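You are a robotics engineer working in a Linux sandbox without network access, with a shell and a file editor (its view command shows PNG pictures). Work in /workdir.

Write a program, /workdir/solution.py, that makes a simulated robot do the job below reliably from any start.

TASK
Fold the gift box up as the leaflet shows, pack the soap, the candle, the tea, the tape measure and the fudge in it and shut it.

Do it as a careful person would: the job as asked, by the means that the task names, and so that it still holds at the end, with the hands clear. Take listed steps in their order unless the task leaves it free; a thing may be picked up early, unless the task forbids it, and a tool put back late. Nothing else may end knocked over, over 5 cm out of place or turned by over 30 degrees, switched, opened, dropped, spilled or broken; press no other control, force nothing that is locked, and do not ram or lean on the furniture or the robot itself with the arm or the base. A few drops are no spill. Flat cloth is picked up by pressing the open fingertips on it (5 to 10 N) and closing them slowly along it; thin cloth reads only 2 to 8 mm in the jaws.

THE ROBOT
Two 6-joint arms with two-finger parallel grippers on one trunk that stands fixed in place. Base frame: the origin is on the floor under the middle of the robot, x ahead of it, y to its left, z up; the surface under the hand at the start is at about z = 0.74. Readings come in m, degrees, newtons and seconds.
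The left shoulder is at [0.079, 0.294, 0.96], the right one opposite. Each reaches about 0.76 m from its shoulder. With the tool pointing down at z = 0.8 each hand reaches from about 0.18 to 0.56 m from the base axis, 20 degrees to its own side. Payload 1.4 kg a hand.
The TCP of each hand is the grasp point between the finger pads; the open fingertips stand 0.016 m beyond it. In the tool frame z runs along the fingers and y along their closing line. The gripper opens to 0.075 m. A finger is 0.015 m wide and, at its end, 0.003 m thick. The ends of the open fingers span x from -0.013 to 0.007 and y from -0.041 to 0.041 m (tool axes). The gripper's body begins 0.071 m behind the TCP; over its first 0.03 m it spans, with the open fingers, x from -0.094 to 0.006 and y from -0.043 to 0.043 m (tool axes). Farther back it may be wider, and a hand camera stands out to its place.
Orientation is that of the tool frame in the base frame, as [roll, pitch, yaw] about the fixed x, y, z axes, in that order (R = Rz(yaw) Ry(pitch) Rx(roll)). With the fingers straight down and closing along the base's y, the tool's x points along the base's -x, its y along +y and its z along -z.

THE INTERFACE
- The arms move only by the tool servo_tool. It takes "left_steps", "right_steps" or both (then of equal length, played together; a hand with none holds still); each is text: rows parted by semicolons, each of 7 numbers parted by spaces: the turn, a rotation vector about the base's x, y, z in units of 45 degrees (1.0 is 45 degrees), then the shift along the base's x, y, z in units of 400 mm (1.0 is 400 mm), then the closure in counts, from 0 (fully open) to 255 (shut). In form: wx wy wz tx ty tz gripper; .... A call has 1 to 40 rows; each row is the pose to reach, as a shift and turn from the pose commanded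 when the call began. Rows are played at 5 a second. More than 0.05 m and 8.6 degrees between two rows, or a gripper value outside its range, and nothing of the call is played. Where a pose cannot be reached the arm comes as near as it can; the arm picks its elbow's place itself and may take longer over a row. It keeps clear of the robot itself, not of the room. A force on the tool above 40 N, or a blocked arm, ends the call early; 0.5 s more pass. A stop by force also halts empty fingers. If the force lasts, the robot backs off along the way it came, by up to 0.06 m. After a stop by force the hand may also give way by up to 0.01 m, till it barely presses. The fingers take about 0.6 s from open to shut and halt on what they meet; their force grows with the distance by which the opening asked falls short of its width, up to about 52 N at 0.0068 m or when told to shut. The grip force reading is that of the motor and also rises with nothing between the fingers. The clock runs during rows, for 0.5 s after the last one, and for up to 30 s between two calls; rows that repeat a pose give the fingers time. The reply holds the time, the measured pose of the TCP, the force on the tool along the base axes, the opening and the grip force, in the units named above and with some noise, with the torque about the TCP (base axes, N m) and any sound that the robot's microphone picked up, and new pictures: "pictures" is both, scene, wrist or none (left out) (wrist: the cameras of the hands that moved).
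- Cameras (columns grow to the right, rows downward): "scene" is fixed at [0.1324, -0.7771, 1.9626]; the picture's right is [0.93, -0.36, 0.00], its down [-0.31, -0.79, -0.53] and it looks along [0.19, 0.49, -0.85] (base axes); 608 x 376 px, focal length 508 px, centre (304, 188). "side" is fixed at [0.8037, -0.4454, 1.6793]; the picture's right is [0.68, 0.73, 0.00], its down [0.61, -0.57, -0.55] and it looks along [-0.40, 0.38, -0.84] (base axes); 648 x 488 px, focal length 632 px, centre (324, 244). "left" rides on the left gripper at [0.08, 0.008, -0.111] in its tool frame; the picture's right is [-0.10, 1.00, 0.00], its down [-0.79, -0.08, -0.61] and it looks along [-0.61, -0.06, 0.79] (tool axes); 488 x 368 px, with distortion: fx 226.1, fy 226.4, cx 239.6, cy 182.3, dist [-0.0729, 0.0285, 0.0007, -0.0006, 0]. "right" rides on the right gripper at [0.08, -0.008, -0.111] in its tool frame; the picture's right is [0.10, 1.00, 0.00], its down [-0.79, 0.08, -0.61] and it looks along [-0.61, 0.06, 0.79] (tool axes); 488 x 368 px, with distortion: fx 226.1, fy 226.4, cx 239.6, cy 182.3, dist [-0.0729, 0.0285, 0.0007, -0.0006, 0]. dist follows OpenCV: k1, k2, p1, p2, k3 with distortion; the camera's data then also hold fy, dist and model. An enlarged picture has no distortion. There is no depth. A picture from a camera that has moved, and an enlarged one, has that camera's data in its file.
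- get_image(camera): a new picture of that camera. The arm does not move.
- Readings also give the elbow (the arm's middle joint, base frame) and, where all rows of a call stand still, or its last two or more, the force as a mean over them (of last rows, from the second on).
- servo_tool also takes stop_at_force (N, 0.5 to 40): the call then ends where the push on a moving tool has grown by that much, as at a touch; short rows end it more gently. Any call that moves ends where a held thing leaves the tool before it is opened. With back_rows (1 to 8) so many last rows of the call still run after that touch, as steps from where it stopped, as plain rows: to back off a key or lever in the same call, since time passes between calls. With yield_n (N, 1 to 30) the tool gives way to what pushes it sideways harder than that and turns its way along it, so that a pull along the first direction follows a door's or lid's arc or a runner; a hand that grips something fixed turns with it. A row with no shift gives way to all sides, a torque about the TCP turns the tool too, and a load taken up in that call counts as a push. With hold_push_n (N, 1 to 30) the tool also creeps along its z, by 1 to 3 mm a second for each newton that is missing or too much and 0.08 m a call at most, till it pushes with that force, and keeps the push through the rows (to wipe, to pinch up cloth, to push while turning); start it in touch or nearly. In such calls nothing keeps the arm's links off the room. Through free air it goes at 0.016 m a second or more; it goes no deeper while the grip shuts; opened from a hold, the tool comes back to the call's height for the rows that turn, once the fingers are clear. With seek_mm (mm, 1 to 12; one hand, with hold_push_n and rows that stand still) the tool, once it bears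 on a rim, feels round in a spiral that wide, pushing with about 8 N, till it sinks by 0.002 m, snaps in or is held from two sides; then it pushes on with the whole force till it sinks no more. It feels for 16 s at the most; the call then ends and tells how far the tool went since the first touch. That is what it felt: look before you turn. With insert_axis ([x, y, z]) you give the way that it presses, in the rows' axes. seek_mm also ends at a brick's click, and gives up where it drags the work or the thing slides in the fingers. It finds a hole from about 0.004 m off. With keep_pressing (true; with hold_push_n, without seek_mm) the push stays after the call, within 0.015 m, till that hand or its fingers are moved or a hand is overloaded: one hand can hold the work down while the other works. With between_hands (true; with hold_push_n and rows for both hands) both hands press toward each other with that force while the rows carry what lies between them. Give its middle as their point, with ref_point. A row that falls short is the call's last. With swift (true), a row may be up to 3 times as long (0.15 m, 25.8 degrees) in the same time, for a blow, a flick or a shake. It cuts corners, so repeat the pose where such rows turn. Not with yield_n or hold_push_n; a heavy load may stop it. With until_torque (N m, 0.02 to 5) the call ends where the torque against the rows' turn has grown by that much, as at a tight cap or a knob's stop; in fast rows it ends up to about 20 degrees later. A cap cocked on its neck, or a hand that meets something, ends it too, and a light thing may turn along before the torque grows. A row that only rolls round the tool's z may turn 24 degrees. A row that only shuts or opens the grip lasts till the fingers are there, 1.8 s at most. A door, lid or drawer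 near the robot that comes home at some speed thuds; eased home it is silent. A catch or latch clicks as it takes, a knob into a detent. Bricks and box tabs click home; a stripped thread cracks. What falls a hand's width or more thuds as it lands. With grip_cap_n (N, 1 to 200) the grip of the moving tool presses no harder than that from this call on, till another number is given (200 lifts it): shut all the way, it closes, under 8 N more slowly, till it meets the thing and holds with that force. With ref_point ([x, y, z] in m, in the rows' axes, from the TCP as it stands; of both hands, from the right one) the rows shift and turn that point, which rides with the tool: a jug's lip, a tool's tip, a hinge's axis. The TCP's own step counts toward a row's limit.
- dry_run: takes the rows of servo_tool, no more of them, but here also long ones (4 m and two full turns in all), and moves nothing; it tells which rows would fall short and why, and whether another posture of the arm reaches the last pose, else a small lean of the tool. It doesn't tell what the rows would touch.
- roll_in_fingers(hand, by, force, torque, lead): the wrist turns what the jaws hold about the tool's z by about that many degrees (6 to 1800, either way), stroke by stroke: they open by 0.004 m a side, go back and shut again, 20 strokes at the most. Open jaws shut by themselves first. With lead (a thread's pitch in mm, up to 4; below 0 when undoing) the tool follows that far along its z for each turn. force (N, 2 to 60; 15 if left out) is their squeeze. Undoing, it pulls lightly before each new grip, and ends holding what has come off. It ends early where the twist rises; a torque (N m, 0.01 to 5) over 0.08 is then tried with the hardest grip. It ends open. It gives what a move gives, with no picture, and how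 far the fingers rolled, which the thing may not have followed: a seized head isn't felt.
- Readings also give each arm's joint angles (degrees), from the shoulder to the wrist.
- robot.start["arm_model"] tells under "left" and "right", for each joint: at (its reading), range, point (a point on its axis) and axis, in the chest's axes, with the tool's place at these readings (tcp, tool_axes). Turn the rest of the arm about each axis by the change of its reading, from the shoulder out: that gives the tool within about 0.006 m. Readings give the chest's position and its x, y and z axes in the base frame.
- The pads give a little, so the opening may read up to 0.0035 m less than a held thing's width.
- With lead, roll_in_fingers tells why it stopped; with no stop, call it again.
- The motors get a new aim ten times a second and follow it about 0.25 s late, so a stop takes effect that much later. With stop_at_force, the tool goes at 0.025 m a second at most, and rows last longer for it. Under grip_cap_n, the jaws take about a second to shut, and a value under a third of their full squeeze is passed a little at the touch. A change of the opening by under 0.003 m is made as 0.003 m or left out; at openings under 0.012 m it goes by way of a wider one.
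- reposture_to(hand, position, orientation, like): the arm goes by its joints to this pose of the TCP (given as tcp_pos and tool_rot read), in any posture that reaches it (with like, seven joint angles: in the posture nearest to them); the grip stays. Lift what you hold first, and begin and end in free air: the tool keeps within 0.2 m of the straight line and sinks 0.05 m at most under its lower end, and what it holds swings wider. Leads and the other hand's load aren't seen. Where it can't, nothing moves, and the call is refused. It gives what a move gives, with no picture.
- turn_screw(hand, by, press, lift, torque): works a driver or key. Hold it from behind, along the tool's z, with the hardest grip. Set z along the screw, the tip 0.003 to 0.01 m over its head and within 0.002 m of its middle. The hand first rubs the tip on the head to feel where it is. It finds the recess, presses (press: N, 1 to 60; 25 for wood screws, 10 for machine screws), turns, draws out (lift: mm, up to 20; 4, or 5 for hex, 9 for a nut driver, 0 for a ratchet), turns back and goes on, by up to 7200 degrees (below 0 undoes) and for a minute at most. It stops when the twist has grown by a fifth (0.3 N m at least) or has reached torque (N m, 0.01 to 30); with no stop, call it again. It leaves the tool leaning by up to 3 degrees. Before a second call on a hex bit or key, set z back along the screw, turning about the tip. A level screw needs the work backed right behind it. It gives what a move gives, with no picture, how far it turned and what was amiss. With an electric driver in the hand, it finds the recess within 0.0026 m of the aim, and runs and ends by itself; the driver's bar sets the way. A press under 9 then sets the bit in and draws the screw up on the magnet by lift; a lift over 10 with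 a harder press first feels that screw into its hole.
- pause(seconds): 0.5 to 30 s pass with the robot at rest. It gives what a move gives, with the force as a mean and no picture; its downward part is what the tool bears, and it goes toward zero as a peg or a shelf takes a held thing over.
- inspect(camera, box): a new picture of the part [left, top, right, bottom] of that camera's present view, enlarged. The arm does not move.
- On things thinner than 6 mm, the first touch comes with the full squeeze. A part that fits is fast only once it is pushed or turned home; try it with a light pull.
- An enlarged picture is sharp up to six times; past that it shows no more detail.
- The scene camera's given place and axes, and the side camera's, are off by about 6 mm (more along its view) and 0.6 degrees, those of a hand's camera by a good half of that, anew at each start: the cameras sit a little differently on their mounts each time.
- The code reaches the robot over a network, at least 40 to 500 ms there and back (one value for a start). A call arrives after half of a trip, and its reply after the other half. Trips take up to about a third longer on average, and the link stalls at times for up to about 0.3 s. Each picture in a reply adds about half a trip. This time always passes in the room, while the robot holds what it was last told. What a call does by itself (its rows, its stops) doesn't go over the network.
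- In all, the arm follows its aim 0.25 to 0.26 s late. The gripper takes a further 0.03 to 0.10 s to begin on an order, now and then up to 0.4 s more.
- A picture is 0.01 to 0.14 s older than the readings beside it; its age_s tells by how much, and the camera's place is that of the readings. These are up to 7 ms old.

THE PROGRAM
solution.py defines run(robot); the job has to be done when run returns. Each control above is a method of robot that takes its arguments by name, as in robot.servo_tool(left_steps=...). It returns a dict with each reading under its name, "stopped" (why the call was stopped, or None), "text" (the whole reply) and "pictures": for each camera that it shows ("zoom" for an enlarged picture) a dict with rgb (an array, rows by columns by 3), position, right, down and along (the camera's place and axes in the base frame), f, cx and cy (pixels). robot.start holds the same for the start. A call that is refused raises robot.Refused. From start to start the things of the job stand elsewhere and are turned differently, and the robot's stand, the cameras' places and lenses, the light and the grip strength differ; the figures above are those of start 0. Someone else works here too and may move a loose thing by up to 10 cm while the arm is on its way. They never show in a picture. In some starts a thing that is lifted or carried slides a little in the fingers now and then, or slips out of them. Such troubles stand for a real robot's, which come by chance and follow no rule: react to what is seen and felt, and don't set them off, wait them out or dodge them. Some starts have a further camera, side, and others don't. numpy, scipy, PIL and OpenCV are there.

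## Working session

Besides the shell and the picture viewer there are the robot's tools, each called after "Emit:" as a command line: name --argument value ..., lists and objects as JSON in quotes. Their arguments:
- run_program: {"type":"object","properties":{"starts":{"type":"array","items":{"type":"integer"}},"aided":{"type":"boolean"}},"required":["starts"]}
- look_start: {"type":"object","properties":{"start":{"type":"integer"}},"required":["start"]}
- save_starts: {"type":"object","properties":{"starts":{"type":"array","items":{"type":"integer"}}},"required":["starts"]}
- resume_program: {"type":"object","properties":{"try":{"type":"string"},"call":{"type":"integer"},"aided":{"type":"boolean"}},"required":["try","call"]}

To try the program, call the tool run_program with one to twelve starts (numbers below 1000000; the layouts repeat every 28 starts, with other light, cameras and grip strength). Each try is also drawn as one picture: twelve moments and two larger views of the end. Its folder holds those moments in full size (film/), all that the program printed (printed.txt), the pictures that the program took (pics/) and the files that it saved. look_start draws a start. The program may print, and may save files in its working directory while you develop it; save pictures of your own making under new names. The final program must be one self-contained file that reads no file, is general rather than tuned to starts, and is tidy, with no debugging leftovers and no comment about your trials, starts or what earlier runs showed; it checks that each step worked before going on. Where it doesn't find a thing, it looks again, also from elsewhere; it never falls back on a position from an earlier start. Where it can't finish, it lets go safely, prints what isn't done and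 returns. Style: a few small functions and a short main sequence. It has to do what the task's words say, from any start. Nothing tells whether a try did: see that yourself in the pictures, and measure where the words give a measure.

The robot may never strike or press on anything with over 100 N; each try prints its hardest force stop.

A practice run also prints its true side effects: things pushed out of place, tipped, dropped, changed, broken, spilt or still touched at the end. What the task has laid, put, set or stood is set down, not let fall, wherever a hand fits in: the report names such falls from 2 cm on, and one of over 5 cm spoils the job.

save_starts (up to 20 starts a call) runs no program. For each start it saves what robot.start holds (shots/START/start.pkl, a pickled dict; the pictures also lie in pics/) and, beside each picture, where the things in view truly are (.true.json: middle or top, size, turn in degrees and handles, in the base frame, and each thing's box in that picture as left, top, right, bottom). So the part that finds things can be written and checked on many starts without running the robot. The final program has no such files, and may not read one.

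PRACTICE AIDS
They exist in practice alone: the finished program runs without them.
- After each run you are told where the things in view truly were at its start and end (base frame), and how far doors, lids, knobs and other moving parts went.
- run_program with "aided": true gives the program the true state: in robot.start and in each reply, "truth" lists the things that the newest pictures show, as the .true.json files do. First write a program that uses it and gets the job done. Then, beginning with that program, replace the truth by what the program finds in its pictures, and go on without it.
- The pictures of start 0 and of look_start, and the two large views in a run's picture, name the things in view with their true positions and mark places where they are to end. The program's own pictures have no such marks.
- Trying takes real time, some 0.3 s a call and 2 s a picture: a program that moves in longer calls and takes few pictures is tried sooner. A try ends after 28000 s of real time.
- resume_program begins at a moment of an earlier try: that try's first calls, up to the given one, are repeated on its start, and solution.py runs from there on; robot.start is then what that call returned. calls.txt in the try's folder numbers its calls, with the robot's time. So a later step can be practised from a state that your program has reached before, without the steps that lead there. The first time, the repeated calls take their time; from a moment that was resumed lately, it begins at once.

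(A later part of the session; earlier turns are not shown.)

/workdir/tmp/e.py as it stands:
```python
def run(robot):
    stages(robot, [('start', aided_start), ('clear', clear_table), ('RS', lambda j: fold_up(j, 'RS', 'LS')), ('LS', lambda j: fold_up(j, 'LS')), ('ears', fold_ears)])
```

```bash
cd /workdir && ls && cat parts.txt && wc -l dev/*.py tmp/e.py && cat dev/kin.py dev/rig.py
```

```text
dev
mk.py
old
parts.txt
pics
runs
shots
solution.py
start0
tmp
dev/kin.py dev/rig.py dev/box.py dev/things.py dev/plan.py dev/fold.py dev/tray.py dev/pack.py dev/job.py dev/dbg.py dev/aid.py tmp/e.py
   16 dev/aid.py
   50 dev/box.py
   74 dev/dbg.py
   33 dev/fake.py
  238 dev/fold.py
    9 dev/job.py
  147 dev/kin.py
   77 dev/model0.py
   81 dev/pack.py
  167 dev/plan.py
  117 dev/rig.py
   54 dev/rig0.py
   13 dev/things.py
   94 dev/tray.py
    2 tmp/e.py
 1172 total
import itertools
import re

import cv2
import numpy as np
from scipy.ndimage import map_coordinates
from scipy.spatial.transform import Rotation

# ---------------------------------------------------------------- poses (all of these take arrays of them)


def rot(axis, angle):
    c, s = np.cos(angle), np.sin(angle)
    k, i, j = {'x': (0, 1, 2), 'y': (1, 2, 0), 'z': (2, 0, 1)}[axis]
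    R = np.zeros(np.shape(angle) + (3, 3))
    R[..., k, k], R[..., i, i], R[..., j, j], R[..., j, i], R[..., i, j] = 1, c, c, s, -s
    return R


def pose(p=(0, 0, 0), R=np.eye(3)):
    T = np.zeros(np.broadcast_shapes(np.shape(p)[:-1], np.shape(R)[:-2]) + (4, 4))
    T[..., :3, :3], T[..., :3, 3], T[..., 3, 3] = R, p, 1
    return T


def vec(*parts):
    return np.stack(np.broadcast_arrays(*parts), -1).astype(float)


def shift(x=0., y=0., z=0.):
    return pose(vec(x, y, z))


def spin(axis, degrees):
    return pose(R=rot(axis, np.radians(degrees)))


def planar(x, y, degrees):
    return shift(x, y) @ spin('z', degrees)


def heading(T):
    return np.degrees(np.arctan2(T[..., 1, 0], T[..., 0, 0]))


def wrap(degrees, period=360):
    return (degrees + period / 2) % period - period / 2


def inv(T):
    R = np.swapaxes(T[..., :3, :3], -1, -2)
    return pose(-(R @ T[..., :3, 3:])[..., 0], R)


def apply(T, P):
    P = np.asarray(P, float)
    if P.ndim == 1:
        return T[..., :3, :3] @ P + T[..., :3, 3]
    return P @ np.swapaxes(T[..., :3, :3], -1, -2) + T[..., None, :3, 3]


def norm(v):
    return np.linalg.norm(v, axis=-1)


def rotvec(R):
    return Rotation.from_matrix(R).as_rotvec()


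def twist(x):
    return pose(x[:3], Rotation.from_rotvec(x[3:]).as_matrix())


def between(A, B, t):
    turn = Rotation.from_rotvec(t * rotvec(B[:3, :3] @ A[:3, :3].T)).as_matrix()
    return pose(A[:3, 3] + t * (B[:3, 3] - A[:3, 3]), turn @ A[:3, :3])


def apart(A, B):
    return np.array([norm(A[:3, 3] - B[:3, 3]), norm(rotvec(B[:3, :3] @ A[:3, :3].T))])


# ---------------------------------------------------------------- the arms' geometry

SIDE = {'left': 1, 'right': -1}
OTHER = {'left': 'right', 'right': 'left'}
SHOULDER = {hand: np.array([.06, .3 * side, .96]) for hand, side in SIDE.items()}
LINKS = [('z', None), ('y', (.02, 0, 0)), ('y', (0, 0, .264)), ('y', (.245, 0, .06)), ('x', (0, 0, -.074)), ('z', (0, 0, 0))]
LIMITS = np.radians([[-148, -88, -88, -178, -88, -118], [148, 118, 85, -2, 88, 118]])
DOWN = spin('y', 180)
FLANGE = shift(-.044, 0, -.1663) @ DOWN
TIP = shift(.001, 0, .015)
MASSES = [(1, (0, 0, .13), 1.47), (2, (.12, 0, .054), .98), (3, (0, 0, -.054), .47), (4, (0, 0, -.01), .4), (5, (0, 0, -.07), .6)]


def joints(hand, reading):
    q, s = reading[hand + '_joint angles'], SIDE[hand]
    return np.radians([-s * q[0], q[1], q[3] - 90, q[4] - 90, s * (q[5] - 90), s * q[6]])


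def frames(hand, q):
    T, out = np.eye(4), []
    for i, (axis, offset) in enumerate(LINKS):
        T = T @ pose(offset or SHOULDER[hand], rot(axis, q[..., i]))
        out.append(T)
    return out


def fk(hand, q):
    return frames(hand, q)[-1] @ FLANGE


def jacobian(hand, q):
    """How the fingertips shift and turn with each joint."""
    F = frames(hand, q)
    tip = (F[-1] @ FLANGE @ TIP)[..., :3, 3]
    axes = [T[..., :3, 'xyz'.index(link[0])] for T, link in zip(F, LINKS)]
    return np.stack([np.concatenate([np.cross(a, tip - T[..., :3, 3]), a], -1) for a, T in zip(axes, F)], -1)


def ik(hand, T):
    """Joint angles for tool poses; where the arm is too short, it is stretched out."""
    W = T @ inv(FLANGE)
    x, y, z = np.moveaxis(W[..., :3, 3] - SHOULDER[hand], -1, 0)
    swing = np.arctan2(y, x)
    M = rot('z', -swing) @ W[..., :3, :3]
    pitch = np.arctan2(M[..., 0, 2], M[..., 2, 2])
    r, h = np.hypot(x, y) - .02 + .074 * np.sin(pitch), z + .074 * np.cos(pitch)
    upper, lower, d = .264, np.hypot(.245, .06), np.hypot(r, h)
    lift = np.pi / 2 - np.arctan2(h, r) - np.arccos(np.clip((upper ** 2 + d ** 2 - lower ** 2) / (2 * upper * d), -1, 1))
    fore = np.arctan2(.06, .245) - np.arctan2(h - upper * np.cos(lift), r - upper * np.sin(lift))
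    return vec(swing, lift, fore - lift, pitch - fore, -np.arcsin(np.clip(M[..., 1, 2], -1, 1)), np.arctan2(M[..., 1, 0], M[..., 1, 1]))


def leeway(q):
    """How far (degrees) joint angles lie inside the arm's range, a straight elbow being its end."""
    return np.degrees(np.minimum(np.minimum(q - LIMITS[0], LIMITS[1] - q).min(-1), (q[..., 2] + 1.2) / 2))


def gravity_torque(hand, q):
    F, tau = frames(hand, q), np.zeros(6)
    for i, centre, mass in MASSES:
        p = apply(F[i], centre)
        for j in range(1, i + 1):
            a, d = F[j][:3, 'xyz'.index(LINKS[j][0])], p - F[j][:3, 3]
            tau[j] += 9.81 * mass * (a[1] * d[0] - a[0] * d[1])
    return tau


# ---------------------------------------------------------------- moving the soft arms

STIFFNESS = np.array([80., 80, 80, 10, 10, 10])
PLAY = np.radians([.15, .06, 0, .05, .11, .15])
SAG = np.radians([0, .06, .05, .7, 1., 0])
DROOP = np.radians([0, .1, .25, 0, 0, 0])
FREE = np.zeros(6)


class Trouble(Exception):
    """A step did not go as it should."""


def wrench(T, *forces):
    """Forces, as pairs of point and force, summed up about the fingertips."""
    return sum(np.r_[f, np.cross(p - T[:3, 3], f)] for p, f in forces)


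class Arm:
    """One arm. Poses are those of the fingertips, in a frame whose z = 0 is the table top."""

    def __init__(self, hand, reading):
        self.hand, self.width = hand, .075
        self.stand, self.offset = shift(z=-.74), np.zeros(6)
        self.q = joints(hand, reading)
        self.restart()

    def restart(self):
        self.aim, self.lead, self.push, self.sent = self.q.copy(), FREE, FREE, fk(self.hand, self.q)
        self.goal = self.tip()

    def place(self, q):
        return self.stand @ fk(self.hand, q + self.offset) @ TIP

    def solve(self, T):
        return ik(self.hand, inv(self.stand) @ T @ inv(TIP)) - self.offset

    def bent(self):
        return self.q - PLAY * np.sign(self.lead) + SAG * gravity_torque(self.hand, self.q)

    def tip(self):
        return self.place(self.bent())

    def command(self, T, push):
        """The pose to ask for, so that the joints, which trail and give, get to T and push so hard there."""
        q = self.solve(T)
        weight = gravity_torque(self.hand, q)
        q = q - SAG * weight
        moves = abs(q - self.aim) > .001
        friction = np.radians([.33, .15 + .13 * abs(weight[1]), .95, 1., .95, 1.05])
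        self.lead = np.where(moves, np.sign(q - self.aim) * friction, self.lead)
        self.aim, self.goal, self.push = np.where(moves, q, self.aim), T, push
        give = push @ jacobian(self.hand, self.aim) / STIFFNESS
        return fk(self.hand, np.clip(self.aim + self.lead + PLAY * np.sign(self.lead) - DROOP + give, *LIMITS))


class Rig:
    def __init__(self, robot):
        self.robot, self.now = robot, robot.start
        self.arms = {hand: Arm(hand, self.now) for hand in SIDE}

    def take(self, reading):
        self.now = reading
        for hand, arm in self.arms.items():
            arm.q = joints(hand, reading)

    def wait(self, seconds):
        self.take(self.robot.pause(seconds=seconds))

    def opening(self, hand):
        return self.now[hand + '_grip_width']

    def force(self, hand):
        return np.array(self.now[hand + '_wrist_force'])

    def play(self, hand, path, **options):
        """One row for each (pose, opening, push) of the path; rows that are too long are split."""
        arm, rows = self.arms[hand], []
        for T, width, push in path:
            last, asked = rows[-1][0] if rows else arm.sent, arm.command(T, push)
            n = 1 + int((apart(last, asked) / (.048, .145)).max())
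            rows += [(between(last, asked, (k + 1) / n), width) for k in range(n)]
        for k in range(0, len(rows), 40):
            self.send(arm, rows[k:k + 40], options if k + 40 >= len(rows) else {})

    def send(self, arm, rows, options):
        text = '; '.join(' '.join('%.5f' % v for v in np.r_[rotvec(T[:3, :3] @ arm.sent[:3, :3].T) / (np.pi / 4), (T - arm.sent)[:3, 3] / .4])
                         + ' %d' % round(255 * (1 - width / .075)) for T, width in rows)
        self.take(self.robot.servo_tool(**{arm.hand + '_steps': text}, **options))
        short = re.search(r'as far as the arm can: row (\d+)', self.now['text'])
        arm.sent, arm.width = rows[int(short[1]) - 1 if short else -1]
        if 'now the measured one' in self.now['text']:
            arm.restart()
        if self.now['stopped'] or short and int(short[1]) < len(rows):
            raise Trouble(self.now['stopped'] or 'a move fell short')

    def line(self, hand, *stops, step=.03, width=None, push=FREE, hold=0):
        """The path that leads straight from one pose to the next."""
        arm, path = self.arms[hand], []
        for A, B in zip((arm.goal,) + stops, stops):
            n = 1 + int((apart(A, B) / (step, min(.12, step * 12))).max())
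            path += [(between(A, B, (k + 1) / n), arm.width if width is None else width, push) for k in range(n)]
        return path + path[-1:] * hold

    def move(self, hand, *stops, **how):
        self.play(hand, self.line(hand, *stops, **how))

    def press(self, hand, push, rows=4):
        """Build up or let off a push, without leading the fingertips anywhere."""
        arm = self.arms[hand]
        self.play(hand, [(arm.goal, arm.width, p) for p in np.linspace(arm.push, push, rows + 1)[1:]])

    def grip(self, hand, width, rows=3, **options):
        arm = self.arms[hand]
        self.play(hand, [(arm.goal, width, arm.push)] * rows, **options)
```

```bash
cd /workdir && cat dev/box.py dev/things.py dev/plan.py
```

```text
# ---------------------------------------------------------------- the box


def mirrored(points):
    return [(-x, y) for x, y in points[::-1]]


def both(*points):
    return list(points) + mirrored(points)


# The flat blank in mm, x to the box's right and y toward the lid: parent, hinge, outward heading, outline.
PANELS = {
    'base': (None, (0, 0), 90, both((86.5, -91.7), (86.5, 91.6))),
    'FW': ('base', (0, -91.7), -90, both((88, -140.5), (88, -91.7))),
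    'WT': ('FW', (0, -140.5), -90, both((85, -147.4), (87, -140.5))),
    'IW': ('WT', (0, -147.4), -90, both((32, -196), (33, -199), (64, -199), (65, -196), (81, -196), (84.5, -147.4))),
    'BW': ('base', (0, 91.6), 90, both((88, 91.6), (88, 140.7))),
    'LID': ('BW', (0, 140.7), 90, both((82, 140.7), (82, 313.6))),
    'LF': ('LID', (0, 313.6), 90, both((78, 313.6), (66, 354))),
    'RS': ('base', (86.5, 0), 0, [(86.5, -90), (135.6, -90), (135.6, 90), (86.5, 90)]),
    'RFE': ('RS', (112, -88), -90, [(90, -150), (124, -150), (134, -130), (134, -88), (90, -88)]),
    'RBE': ('RS', (112, 88), 90, [(90, 88), (134, 88), (134, 125), (124, 146), (90, 146)]),
    'RLW': ('LID', (82, 242), 0, [(82, 147), (96, 152), (110, 168), (122, 192), (122, 292), (82, 308)]),
}
PANELS.update({'L' + name[1:]: (parent.replace('RS', 'LS'), (-x, y), 180 - way, mirrored(shape))
               for name, (parent, (x, y), way, shape) in PANELS.items() if name[0] == 'R'})
CARD = .003
HINGES = {name: planar(x / 1000, y / 1000, way - 90) @ shift(z=CARD / 2) for name, (_, (x, y), way, _) in PANELS.items()}
SHAPES = {name: apply(inv(HINGES[name]), vec(*np.transpose(p[3]) / 1000, CARD / 2)) for name, p in PANELS.items()}
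WIDTH = dict({name: shape[:, 1].max() for name, shape in SHAPES.items()}, IW=.0486)
BALANCE = (0, .062, 0)
CREASE = .29


def folded(angles):
    """Each panel's frame in the box's: on its crease, x along that, y out along the panel, z to its inside."""
    out = {'base': HINGES['base']}
    for name, (parent, *_) in list(PANELS.items())[1:]:
        out[name] = out[parent] @ inv(HINGES[parent]) @ HINGES[name] @ spin('x', angles[name])
    return out


def rim(angles, step=.02, without=()):
    """Points along the edges of all panels."""
    return np.vstack([apply(T, np.linspace(a, b, 1 + int(norm(b - a) / step), endpoint=False))
                      for name, T in folded(angles).items() if name not in without
                      for a, b in zip(SHAPES[name], np.roll(SHAPES[name], -1, 0))])


# ---------------------------------------------------------------- the things to pack


class Thing:
    def __init__(self, length, width, alike=180, squeeze=12):
        self.length, self.width, self.alike, self.squeeze = length, width, alike, squeeze
        self.radius = np.hypot(length, width) / 2


THINGS = {'soap': Thing(.07, .045), 'tea': Thing(.066, .048), 'candle': Thing(.054, .054, 15),
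          'tape measure': Thing(.05, .048, 90), 'fudge': Thing(.072, .036, squeeze=6)}


# ---------------------------------------------------------------- what is in the way

BOARD = np.array([[-.2, -.42, .08], [.17, .42, .16]])
SAFE = .085
TUCKED = np.radians([0, 0, 5, -35, 0, 0])


def hand_blocks(width):
    """The hand behind its fingertips, as blocks in their frame."""
    half = width / 2
    return np.array([[(-.055, -half - .02, -.086), (.006, half + .02, -.06)],
                     [(-.095, -max(.043, half + .03), -.116), (.006, max(.043, half + .03), -.086)],
                     [(-.076, -.031, -.215), (-.014, .031, -.116)],
                     [(.06, -.024, -.155), (.108, .024, -.115)]])


def hand_points(width):
    return np.array([corner for block in hand_blocks(width) for corner in itertools.product(*block.T)])


def outside(P, block):
    return norm(np.maximum(np.maximum(block[0] - P, P - block[1]), 0))


def arm_points(arm, q, width):
    """Balls that stand for the hand and the arm up to its elbow: centres and radii."""
    F = [arm.stand @ T for T in frames(arm.hand, q + arm.offset)]
    hand = apply(F[5] @ FLANGE @ TIP, np.vstack([hand_points(width), [(0, width / 2, -.01), (0, -width / 2, -.01)]]))
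    links = [apply(F[4], [(0, 0, 0), (.05, 0, 0), (0, 0, .074)]), apply(F[2], [(.18, 0, .06), (.1, 0, .06), (0, 0, 0)])]
    return np.concatenate([hand] + links, -2), np.r_[np.zeros(hand.shape[-2]), .04, .038, .05, .045, .045, .05]


def off_leaflet(job, P):
    u, v, z = np.moveaxis(apply(inv(job.leaflet), P), -1, 0)
    return np.maximum(abs(u) - job.leaflet_half, .3 * z - v)


def off_things(job, P):
    """How far points lie from the things on the table, where they are low enough to meet them."""
    gap = np.ones(P.shape[:-1])
    for name, T in job.things.items():
        gap = np.minimum(gap, norm(P[..., :2] - T[:2, 3]) - THINGS[name].radius)
    return np.where(P[..., 2] < .035, gap, 1)


def room(job, hand, q, width):
    """How far the arm keeps from the robot's board and the leaflet; below 0 too where it meets the table or a thing."""
    P, r = arm_points(job.arms[hand], q, width)
    gap = (np.minimum(outside(P, BOARD), off_leaflet(job, P) - .015) - r).min(-1)
    return np.where(((P[..., 2] - r).min(-1) < .002) | (off_things(job, P[..., :-8, :]).min(-1) < 0), -1, gap)


def between_arms(job, q):
    (A, ra), (B, rb) = (arm_points(job.arms[hand], q[hand], job.arms[hand].width) for hand in SIDE)
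    return (norm(A[..., :, None, :] - B[..., None, :, :]) - ra[:, None] - rb).min((-1, -2))


def ease(job, hand, T, width=.03, force=0):
    """How freely the arm takes these poses and presses down there: the degrees left to its joints, or 2 mm of room for each."""
    q = job.arms[hand].solve(T)
    score = leeway(q)
    able = score > 0
    score[able] = np.minimum(score[able], room(job, hand, q[able], width) / .002 + 4)
    if force:
        J = jacobian(hand, q[able])[:, :3]
        give = -force * J[:, 2] / STIFFNESS
        lag = norm((J @ give[..., None])[..., 0])
        score[able] = np.minimum(score[able], np.minimum(leeway(q[able] + give) + 2, (.105 - lag) / .002))
    return score


def clear_of_box(T, width, points):
    P = apply(inv(T), points)
    return min(outside(P, block).min() for block in hand_blocks(width))


def travel(job, hand, T, width=None, height=SAFE):
    """Go by the joints to a pose in free air, high over the table on the way and tucked in if need be."""
    arm = job.arms[hand]
    start, end = arm.solve(arm.goal), arm.solve(T)
    width = arm.width if width is None else width
    routes = []
    for via in ([], [np.r_[(start[0] + end[0]) / 2, TUCKED[1:]]], [np.r_[start[0], TUCKED[1:]], np.r_[end[0], TUCKED[1:]]]):
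        stops = [start] + via + [end]
        Q = np.vstack([start] + [np.linspace(a, b, 2 + int(abs(b - a).max() / .1))[1:] for a, b in zip(stops, stops[1:])])
        for _ in range(12):
            P, r = arm_points(arm, Q, .075)
            Q[(P[..., 2] - r).min(-1) < height, 1] -= .025
        other = job.arms[OTHER[hand]]
        gap = np.minimum(room(job, hand, Q, .075), between_arms(job, {hand: Q, other.hand: other.q}) - .02)
        routes.append((min(gap.min(), gap[0], gap[-1], .03) - min(gap[0], gap[-1], .03) - .002 * len(via), Q))
    Q = max(routes, key=lambda route: route[0])[1]
    job.play(hand, [(P, width, FREE) for P in arm.place(Q)] + [(T, width, FREE)])


def rest(job, hand):
    arm = job.arms[hand]
    if arm.push.any():
        unpin(job, hand)
    T = arm.place(np.r_[SIDE[hand] * np.radians(60), TUCKED[1:]])
    if apart(T, arm.goal)[0] > .01:
        travel(job, hand, T)


def upright(hand, p, yaw=None, lean=0., most=35):
    """Fingers down on points p, leaning back toward the shoulder as far as the reach asks for."""
    d = p[..., :2] - SHOULDER[hand][:2]
    way = np.degrees(np.arctan2(d[..., 1], d[..., 0]))
    lean = np.clip((norm(d) - .43 + .5 * p[..., 2]) * 250, lean, most)
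    return pose(p) @ spin('z', way) @ spin('y', -lean) @ spin('z', 0 if yaw is None else yaw - way) @ DOWN


# ---------------------------------------------------------------- where to have the box for a step


class Way:
    """One way to do a step: a hand, its key poses for any box poses, and the box's points that need the table under them."""

    def __init__(self, hand, poses, width=.03, cost=0., rests=(BALANCE,), force=0, **how):
        self.hand, self.width, self.cost, self.rests, self.force = hand, width, cost, rests, force
        self.poses = poses if callable(poses) else lambda B: B[..., None, :, :] @ poses
        self.__dict__.update(how)

    def score(self, job, B):
        score = np.full(len(B), 20.)
        able = apply(B, self.rests)[..., 0].min(-1) > job.edge + .025
        for k, T in enumerate(np.moveaxis(self.poses(B), 1, 0)):
            score[able] = np.minimum(score[able], ease(job, self.hand, T[able], self.width, self.force * (k == 0)))
            able &= score > 0
        return np.where(able, score - self.cost, -99)


def best(job, ways):
    scores = [way.score(job, job.box[None])[0] for way in ways]
    return ways[np.argmax(scores)], max(scores)


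def on_the_way(A, B, n=8):
    """Box poses from A to each of B, turning about the box's balance point."""
    t = np.linspace(0, 1, n + 1)
    a, b = apply(A, BALANCE), apply(B, BALANCE)[..., None, :]
    p = a + t[:, None] * (b - a)
    return planar(p[..., 0], p[..., 1], heading(A) + t * wrap(heading(B) - heading(A))[..., None]) @ shift(y=-BALANCE[1])


def lies_well(job, B):
    P = apply(B, rim(job.angles, .06))
    return ((apply(B, BALANCE)[..., 0] > job.edge + .045) & (off_leaflet(job, P).min(-1) > .03)
            & (off_things(job, P * (1, 1, 0)).min(-1) > .015) & (P[..., 0].min(-1) > .08) & (abs(P[..., 1]).max(-1) < job.half_table))


def find_spot(job, steps):
    """The box pose near the present one that suits all these steps best, and how well."""
    x, y, turn = np.meshgrid(job.edge + np.arange(.05, .33, .02), np.arange(-.3, .31, .025), job.square + np.arange(-80, 81, 10))
    B = planar(x.ravel(), y.ravel(), turn.ravel()) @ shift(y=-BALANCE[1])
    B = B[lies_well(job, B)]
    score = np.full(len(B), 14.)
    for ways in steps:
        score = np.minimum(score, np.max([way.score(job, B) for way in ways], 0))
        B, score = B[score > 0], score[score > 0]
        if not len(B):
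            return job.box, -99
    far = norm(apply(B, BALANCE) - apply(job.box, BALANCE)) + abs(wrap(heading(B) - heading(job.box))) * .003
    k = np.argmax(score - 20 * far - 50 * ~lies_well(job, on_the_way(job.box, B)[:, 3:]).all(-1))
    return B[k], score[k]
```

```bash
cd /workdir && cat dev/fold.py dev/tray.py
```

```text
# ---------------------------------------------------------------- holding a panel by its faces


def grasp(job, name, way, angles={}, depth=.02, aside=0.):
    """The fingertips' pose in the box's frame for a hold on a panel, with the creases at these angles."""
    out = folded({**job.angles, **angles})[name] @ shift(way.along, WIDTH[name] - depth, aside)
    return out @ spin('x', 90) @ spin('z', 90 - 90 * way.flip) @ spin('y', -way.slant)


def reach_under(job, name, way, depth):
    """With the jaws open by 3 cm, the lower fingertip skims the table so far under the edge of a low panel."""
    T = grasp(job, name, way, {name: LOW})
    hinge = folded({**job.angles, name: 0})[name]
    p = apply(hinge, (way.along, WIDTH[name] - depth - .015 * np.sin(np.radians(LOW)), .0025 + .015 * np.cos(np.radians(LOW))))
    return pose(p, T[:3, :3])


LOW = 32
OVER = {'RS': 149, 'LS': 149, 'RLW': 150, 'LLW': 150, 'LF': 156, 'IW': 155}


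def tilt(job, name):
    y, z = (np.array([0, 0, 1.]) @ folded(job.angles)[name][:3, :3])[1:]
    return np.degrees(np.arctan2(y, z))


def approach(job, name, way):
    """The poses by which the open jaws get round a panel, in the box's frame."""
    if tilt(job, name) < LOW:
        before = reach_under(job, name, way, -.018)
        return [shift(z=.04) @ before, before, reach_under(job, name, way, .014)]
    return [grasp(job, name, way) @ shift(z=-back) for back in (.055, .03, 0)]


def holds(job, name, turns, slants=(0, 15, 30)):
    """The ways to take a panel and lead it through these sets of angles."""
    ways = []
    span = {'RS': .06, 'LS': .06}.get(name, .03)
    for along, flip, slant in itertools.product(np.arange(-span, span + .001, .03), (1, -1), slants):
        how = Way(None, None, along=along, flip=flip, slant=slant)
        keys = [grasp(job, name, how, angles) for angles in turns]
        gap = min(clear_of_box(T, .01, rim({**job.angles, **angles}, without=[name])) for T, angles in zip(keys, turns))
        keys = np.array(approach(job, name, how)[:2] + keys)
        if gap > 0:
            cost = abs(along) * 30 + max(0, .012 - gap) * 400
            ways += [Way(hand, keys, cost=cost, along=along, flip=flip, slant=slant) for hand in SIDE]
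    return ways


def take_hold(job, name, way):
    hand, B = way.hand, job.box
    above, before, around = (B @ T for T in approach(job, name, way))
    rest(job, OTHER[hand])
    travel(job, hand, above, .03)
    job.move(hand, before, step=.012, hold=1)
    job.move(hand, around, step=.007)
    if tilt(job, name) < LOW:
        job.angles[name] = LOW
        held = B @ grasp(job, name, way)
        job.play(hand, [(between(around, held, t), .03 * (1 - t), FREE) for t in (.25, .5, .75, 1, 1, 1)])
    else:
        job.grip(hand, 0, 4)
    note(job, 'hold ' + name)
    if not .0008 < job.opening(hand) < .0135:
        raise Trouble('the jaws did not get the ' + name)


def let_go(job, hand):
    T = job.arms[hand].goal
    job.play(hand, [(T, .028, FREE)] * 2 + job.line(hand, T @ shift(z=-.05), step=.015, width=.028))


def swing(job, name, way, crease, to):
    """Turn a held panel about a crease; the table takes the turn's reaction."""
    path = []
    sense = np.sign(to - job.angles[crease])
    for angle in np.linspace(job.angles[crease], to, 2 + int(abs(to - job.angles[crease]) / 5))[1:]:
        T, H = job.box @ grasp(job, name, way, {crease: angle}), job.box @ folded(job.angles)[crease]
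        path.append((T, 0, wrench(T, (H[:3, 3], np.array([0, 0, -1.5]))) + np.r_[0, 0, 0, H[:3, 0]] * CREASE * (sense > 0)))
    job.play(way.hand, path)
    job.angles[crease] = to


def overbend(job, name, way, crease, to):
    """Card springs back by two fifths, so bend it that much farther and give it time to set."""
    take_hold(job, name, way)
    swing(job, name, way, crease, to)
    job.wait(8)
    note(job, 'over ' + crease)
    swing(job, name, way, crease, .6 * to)
    let_go(job, way.hand)
    look_at_box(job, way.hand)


# ---------------------------------------------------------------- getting a flat panel off the table

INSIDE = .012
LIFT = 42


def pinch(job, name, way, angle, gap=0.):
    """One fingertip stands inside the crease and the other pad bears on the panel's edge: the pose and both points."""
    H = folded({**job.angles, name: 0})[name] @ shift(way.along)
    inner = np.array([0, -INSIDE * max(.2, 1 - angle / 30), CARD / 2])
    outer = apply(spin('x', angle), (0, WIDTH[name] + gap, -CARD / 2))
    slope = np.degrees(np.arctan2(*(outer - inner)[:0:-1]))
    T = H @ pose((inner + outer) / 2) @ spin('x', 180 + slope) @ spin('z', 90 - 90 * way.flip) @ spin('y', -way.slant)
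    return T, apply(H, inner), apply(H, outer)


def pinches(job, name):
    ways = []
    span = {'RS': .06, 'LS': .06, 'IW': 0}.get(name, .03)
    for along, flip, slant in itertools.product(np.arange(-span, span + .001, .03), (1, -1), (0, 10)):
        how = Way(None, None, along=along, flip=flip, slant=slant)
        (flat, inner, outer), up = pinch(job, name, how, 0, .008), pinch(job, name, how, LIFT)[0]
        keys = np.array([flat, up, shift(z=.05) @ flat, up @ shift(z=-.04)])
        if min(clear_of_box(T, .07, rim(job.angles)) for T in keys) > .005:
            cost = 3 + abs(along) * 30 + slant * .2
            ways += [Way(hand, keys, .07, cost, (inner, outer), 22, along=along, flip=flip, slant=slant) for hand in SIDE]
    return ways


def pinch_up(job, name, way, down=21.):
    """Pinch a flat panel up by its edge, so that a gap stays under it."""
    hand, B = way.hand, job.box

    def at(angle, gap=0.):
        T, inner, outer = pinch(job, name, way, angle, gap)
        H = B @ folded({**job.angles, name: angle})[name]
        lift = H[:3, 2] * CREASE / WIDTH[name] * min(1, angle / 12) if angle else np.array([0, 0, -1.5])
        return B @ T, wrench(B @ T, (apply(B, inner), np.array([0, 0, -down])), (apply(B, outer), lift))

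    T, push = at(0, .008)
    rest(job, OTHER[hand])
    travel(job, hand, shift(z=.05) @ T, WIDTH[name] + INSIDE + .007)
    job.move(hand, shift(z=.009) @ T, step=.015)
    job.move(hand, T, step=.003, hold=1)
    job.press(hand, push)
    note(job, 'pressed')
    job.play(hand, [(between(T, at(0)[0], t), 0, push) for t in (.3, .6, 1, 1, 1, 1)], grip_cap_n=20)
    note(job, 'pinched')
    job.play(hand, [(T, 0, push) for T, push in map(at, np.arange(2, LIFT + 1, 2))])
    note(job, 'lifted')
    if job.opening(hand) > .03:
        job.wait(3)
    job.press(hand, job.arms[hand].push * .1, 3)
    T, width = job.arms[hand].goal, WIDTH[name] + .015
    job.play(hand, [(T, width, FREE)] + job.line(hand, T @ shift(z=-.04), step=.012, width=width), grip_cap_n=200)
    job.angles[name] = 16
    look_at_box(job, hand)


# ---------------------------------------------------------------- sliding the box about

HANDLES = ('RS', 'LS', 'LF', 'RLW', 'LLW', 'IW')


def handles(job, names):
    return [(name, way) for name in names
            for way in holds(job, name, [{name: max(job.angles[name], LOW)}], (0, 15, 30) if job.angles[name] < 60 else (-15, 0, 20, 40))]


def slide_box(job, spot):
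    """Take the box by a raised panel and slide it toward the spot, as far as one hold goes."""
    path = on_the_way(job.box, spot, 10)
    for hand, arm in job.arms.items():
        if arm.push.any():
            rest(job, hand)
    raised = [name for name in HANDLES if job.angles[name] > 9]
    if not raised:
        return raise_handle(job)
    found = []
    for name, way in handles(job, raised):
        keys = way.poses(np.eye(4))
        start = ease(job, way.hand, job.box @ keys).min()
        along = np.minimum.accumulate(ease(job, way.hand, path[:, None] @ np.array([keys[-1], keys[-1] @ shift(z=-.05)])).min(-1))
        n = (along > 3).sum() * (start > 3)
        found.append((n + .05 * (min(start, along[n - 1], 15) - way.cost + 3 * (job.angles[name] > 60)), n, name, way))
    _, n, name, way = max(found, key=lambda f: f[0])
    if n < 2:
        raise Trouble('no hold to slide the box by')
    angle = job.angles[name]
    take_hold(job, name, way)
    job.move(way.hand, *(path[1:n] @ grasp(job, name, way)), step=.015, hold=1)
    job.box, job.angles[name] = path[n - 1], angle
    let_go(job, way.hand)
    look_at_box(job, way.hand)


def raise_handle(job):
    found = []
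    for name in HANDLES:
        way, score = best(job, pinches(job, name))
        found.append((min(score, best(job, [way for _, way in handles(job, [name])])[1]), name, way))
    score, name, way = max(found, key=lambda f: f[0])
    if score < 0:
        raise Trouble('no panel of the blank is in reach')
    pinch_up(job, name, way)


def arrange(job, steps, later=()):
    """Have the box where these steps can be done, if possible the later ones too, and return the way for each."""
    spot = None
    for _ in range(7):
        ways, scores = zip(*(best(job, ways) for ways in steps()))
        if min(scores) > (5 if spot is None else 2):
            return ways
        if spot is None:
            spot, score = find_spot(job, steps() + list(later))
            if score < 7:
                spot, score = find_spot(job, steps())
            note(job, 'spot %s %.0f score %.1f (here %.1f)' % (spot[:2, 3].round(3), heading(spot), score, min(scores)))
            if score < min(scores) + 2 and min(scores) > 0:
                return ways
            if score < 0:
                break
        slide_box(job, spot)
    raise Trouble('found no place for the box that suits the next step')


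def fold_steps(job, name):
    turns = [{name: angle} for angle in (OVER[name], max(job.angles[name], LOW), 65, 93, 125)]
    return [holds(job, name, turns)] + [pinches(job, name)] * int(job.angles[name] < 9)


def fold_up(job, name, then=None):
    for _ in range(6):
        if job.angles[name] > 84:
            return
        ways = arrange(job, lambda: fold_steps(job, name), fold_steps(job, then) if then else ())
        if len(ways) > 1:
            pinch_up(job, name, ways[1])
        else:
            overbend(job, name, ways[0], name, OVER[name])
    raise Trouble('the %s does not stay up' % name)


# ---------------------------------------------------------------- ears and front wall: one hand works, one holds the box down


def down(force):
    return np.array([0, 0, -force, 0, 0, 0.])


def pins(hand, places):
    def way(x, y):
        poses = lambda B: upright(hand, apply(B, [(x, y, CARD), (x, y, .07)]), None, 4, 14)
        return Way(hand, poses, .06, abs(x) * 40, [(x, y, 0)], 20)
    return [way(x, y) for x, y in places]


def pin(job, ways, work, poses, force):
    """Hold the box down with open fingertips, as far from the working hand as need be."""
    q = job.arms[work].solve(poses)

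    def worth(way):
        T = way.poses(job.box)[0]
        gap = between_arms(job, {work: q, way.hand: job.arms[way.hand].solve(T)}).min()
        return min(way.score(job, job.box[None])[0], 12) - 400 * max(0, .05 - gap) - 30 * norm(T[:2, 3] - poses[0, :2, 3]), gap
    way = max(ways, key=worth)
    T, above = way.poses(job.box)
    note(job, 'pin at %s: %s' % (way.rests, np.round(worth(way), 3)))
    travel(job, way.hand, above, .06)
    job.move(way.hand, shift(z=.01) @ T, step=.02)
    job.move(way.hand, T, step=.004)
    job.press(way.hand, down(force))


def unpin(job, hand):
    job.press(hand, FREE, 3)
    job.move(hand, shift(z=.065) @ job.arms[hand].goal, step=.02)


FINGER = np.array([(x, y * side, -back) for back, xs, y in ((0, (-.0055, .006), .0025), (.022, (-.0245, .006), .0062)) for x in xs for side in (1, -1)])


def ear_push(job, name, hand, turn, B, angles):
    """Poses in which the shut fingertips touch an ear's outside at these angles, and the ear's frames."""
    E = B[..., None, :, :] @ np.array([folded({**job.angles, name: angle})[name] for angle in angles])
    p = apply(E, (0, .042, -CARD / 2))
    p[..., 2] = .027
    T = upright(hand, p, heading(B)[..., None] + turn)
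    T[..., :3, 3] -= E[..., :3, 2] * (FINGER @ np.swapaxes(T[..., :3, :3], -1, -2) @ E[..., :3, 2:3]).max(-2)
    return T, E


def ear_steps(job, name):
    hand = job.front if name[1] == 'F' else OTHER[job.front]
    start = job.angles[name] - 22

    def way(turn):
        def poses(B):
            T = ear_push(job, name, hand, turn, B, (start, 45, 100, 160))[0]
            return np.concatenate([shift(z=.045) @ T[..., :1, :, :], T], -3)
        return Way(hand, poses, 0, turn=turn)
    places = itertools.product((-.03, 0, .03), (.06, .116, .17, .21) if name[1] == 'F' else (-.06, -.116, -.17))
    return [[way(turn) for turn in (-135, -90, -45, 45, 90, 135)], pins(OTHER[hand], places)]


def fold_ear(job, name, also=None):
    for _ in range(3):
        if job.angles[name] > 86:
            return
        way = arrange(job, lambda: ear_steps(job, name) + (ear_steps(job, also)[:1] if also else []))[0]
        hand, arm = way.hand, job.arms[way.hand]
        angles = np.r_[job.angles[name] - 22, np.arange(job.angles[name] - 12, 155, 6), 160]
        T, E = ear_push(job, name, hand, way.turn, job.box, angles)
        if not job.arms[OTHER[hand]].push.any():
            rest(job, hand)
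            pin(job, ear_steps(job, name)[1], hand, T, 20)
        travel(job, hand, shift(z=.045) @ T[0], 0)
        job.move(hand, T[0], step=.015)
        job.play(hand, [(P, 0, np.r_[2 * n * (angle > job.angles[name]), 0, 0, 0]) for P, n, angle in zip(T, E[:, :3, 2], angles)])
        job.wait(7)
        note(job, 'over ' + name)
        back = T[angles > 78][::-2]
        job.move(hand, *back, shift(z=.045) @ back[-1], step=.02)
        job.angles[name] = 94
        look_at_box(job, hand)
    raise Trouble('the ear %s does not stay in' % name)


def fold_ears(job):
    for first, second in (('RFE', 'LFE'), ('RBE', 'LBE')):
        fold_ear(job, first, second)
        fold_ear(job, second)
        for hand, arm in job.arms.items():
            if arm.push.any():
                unpin(job, hand)
```

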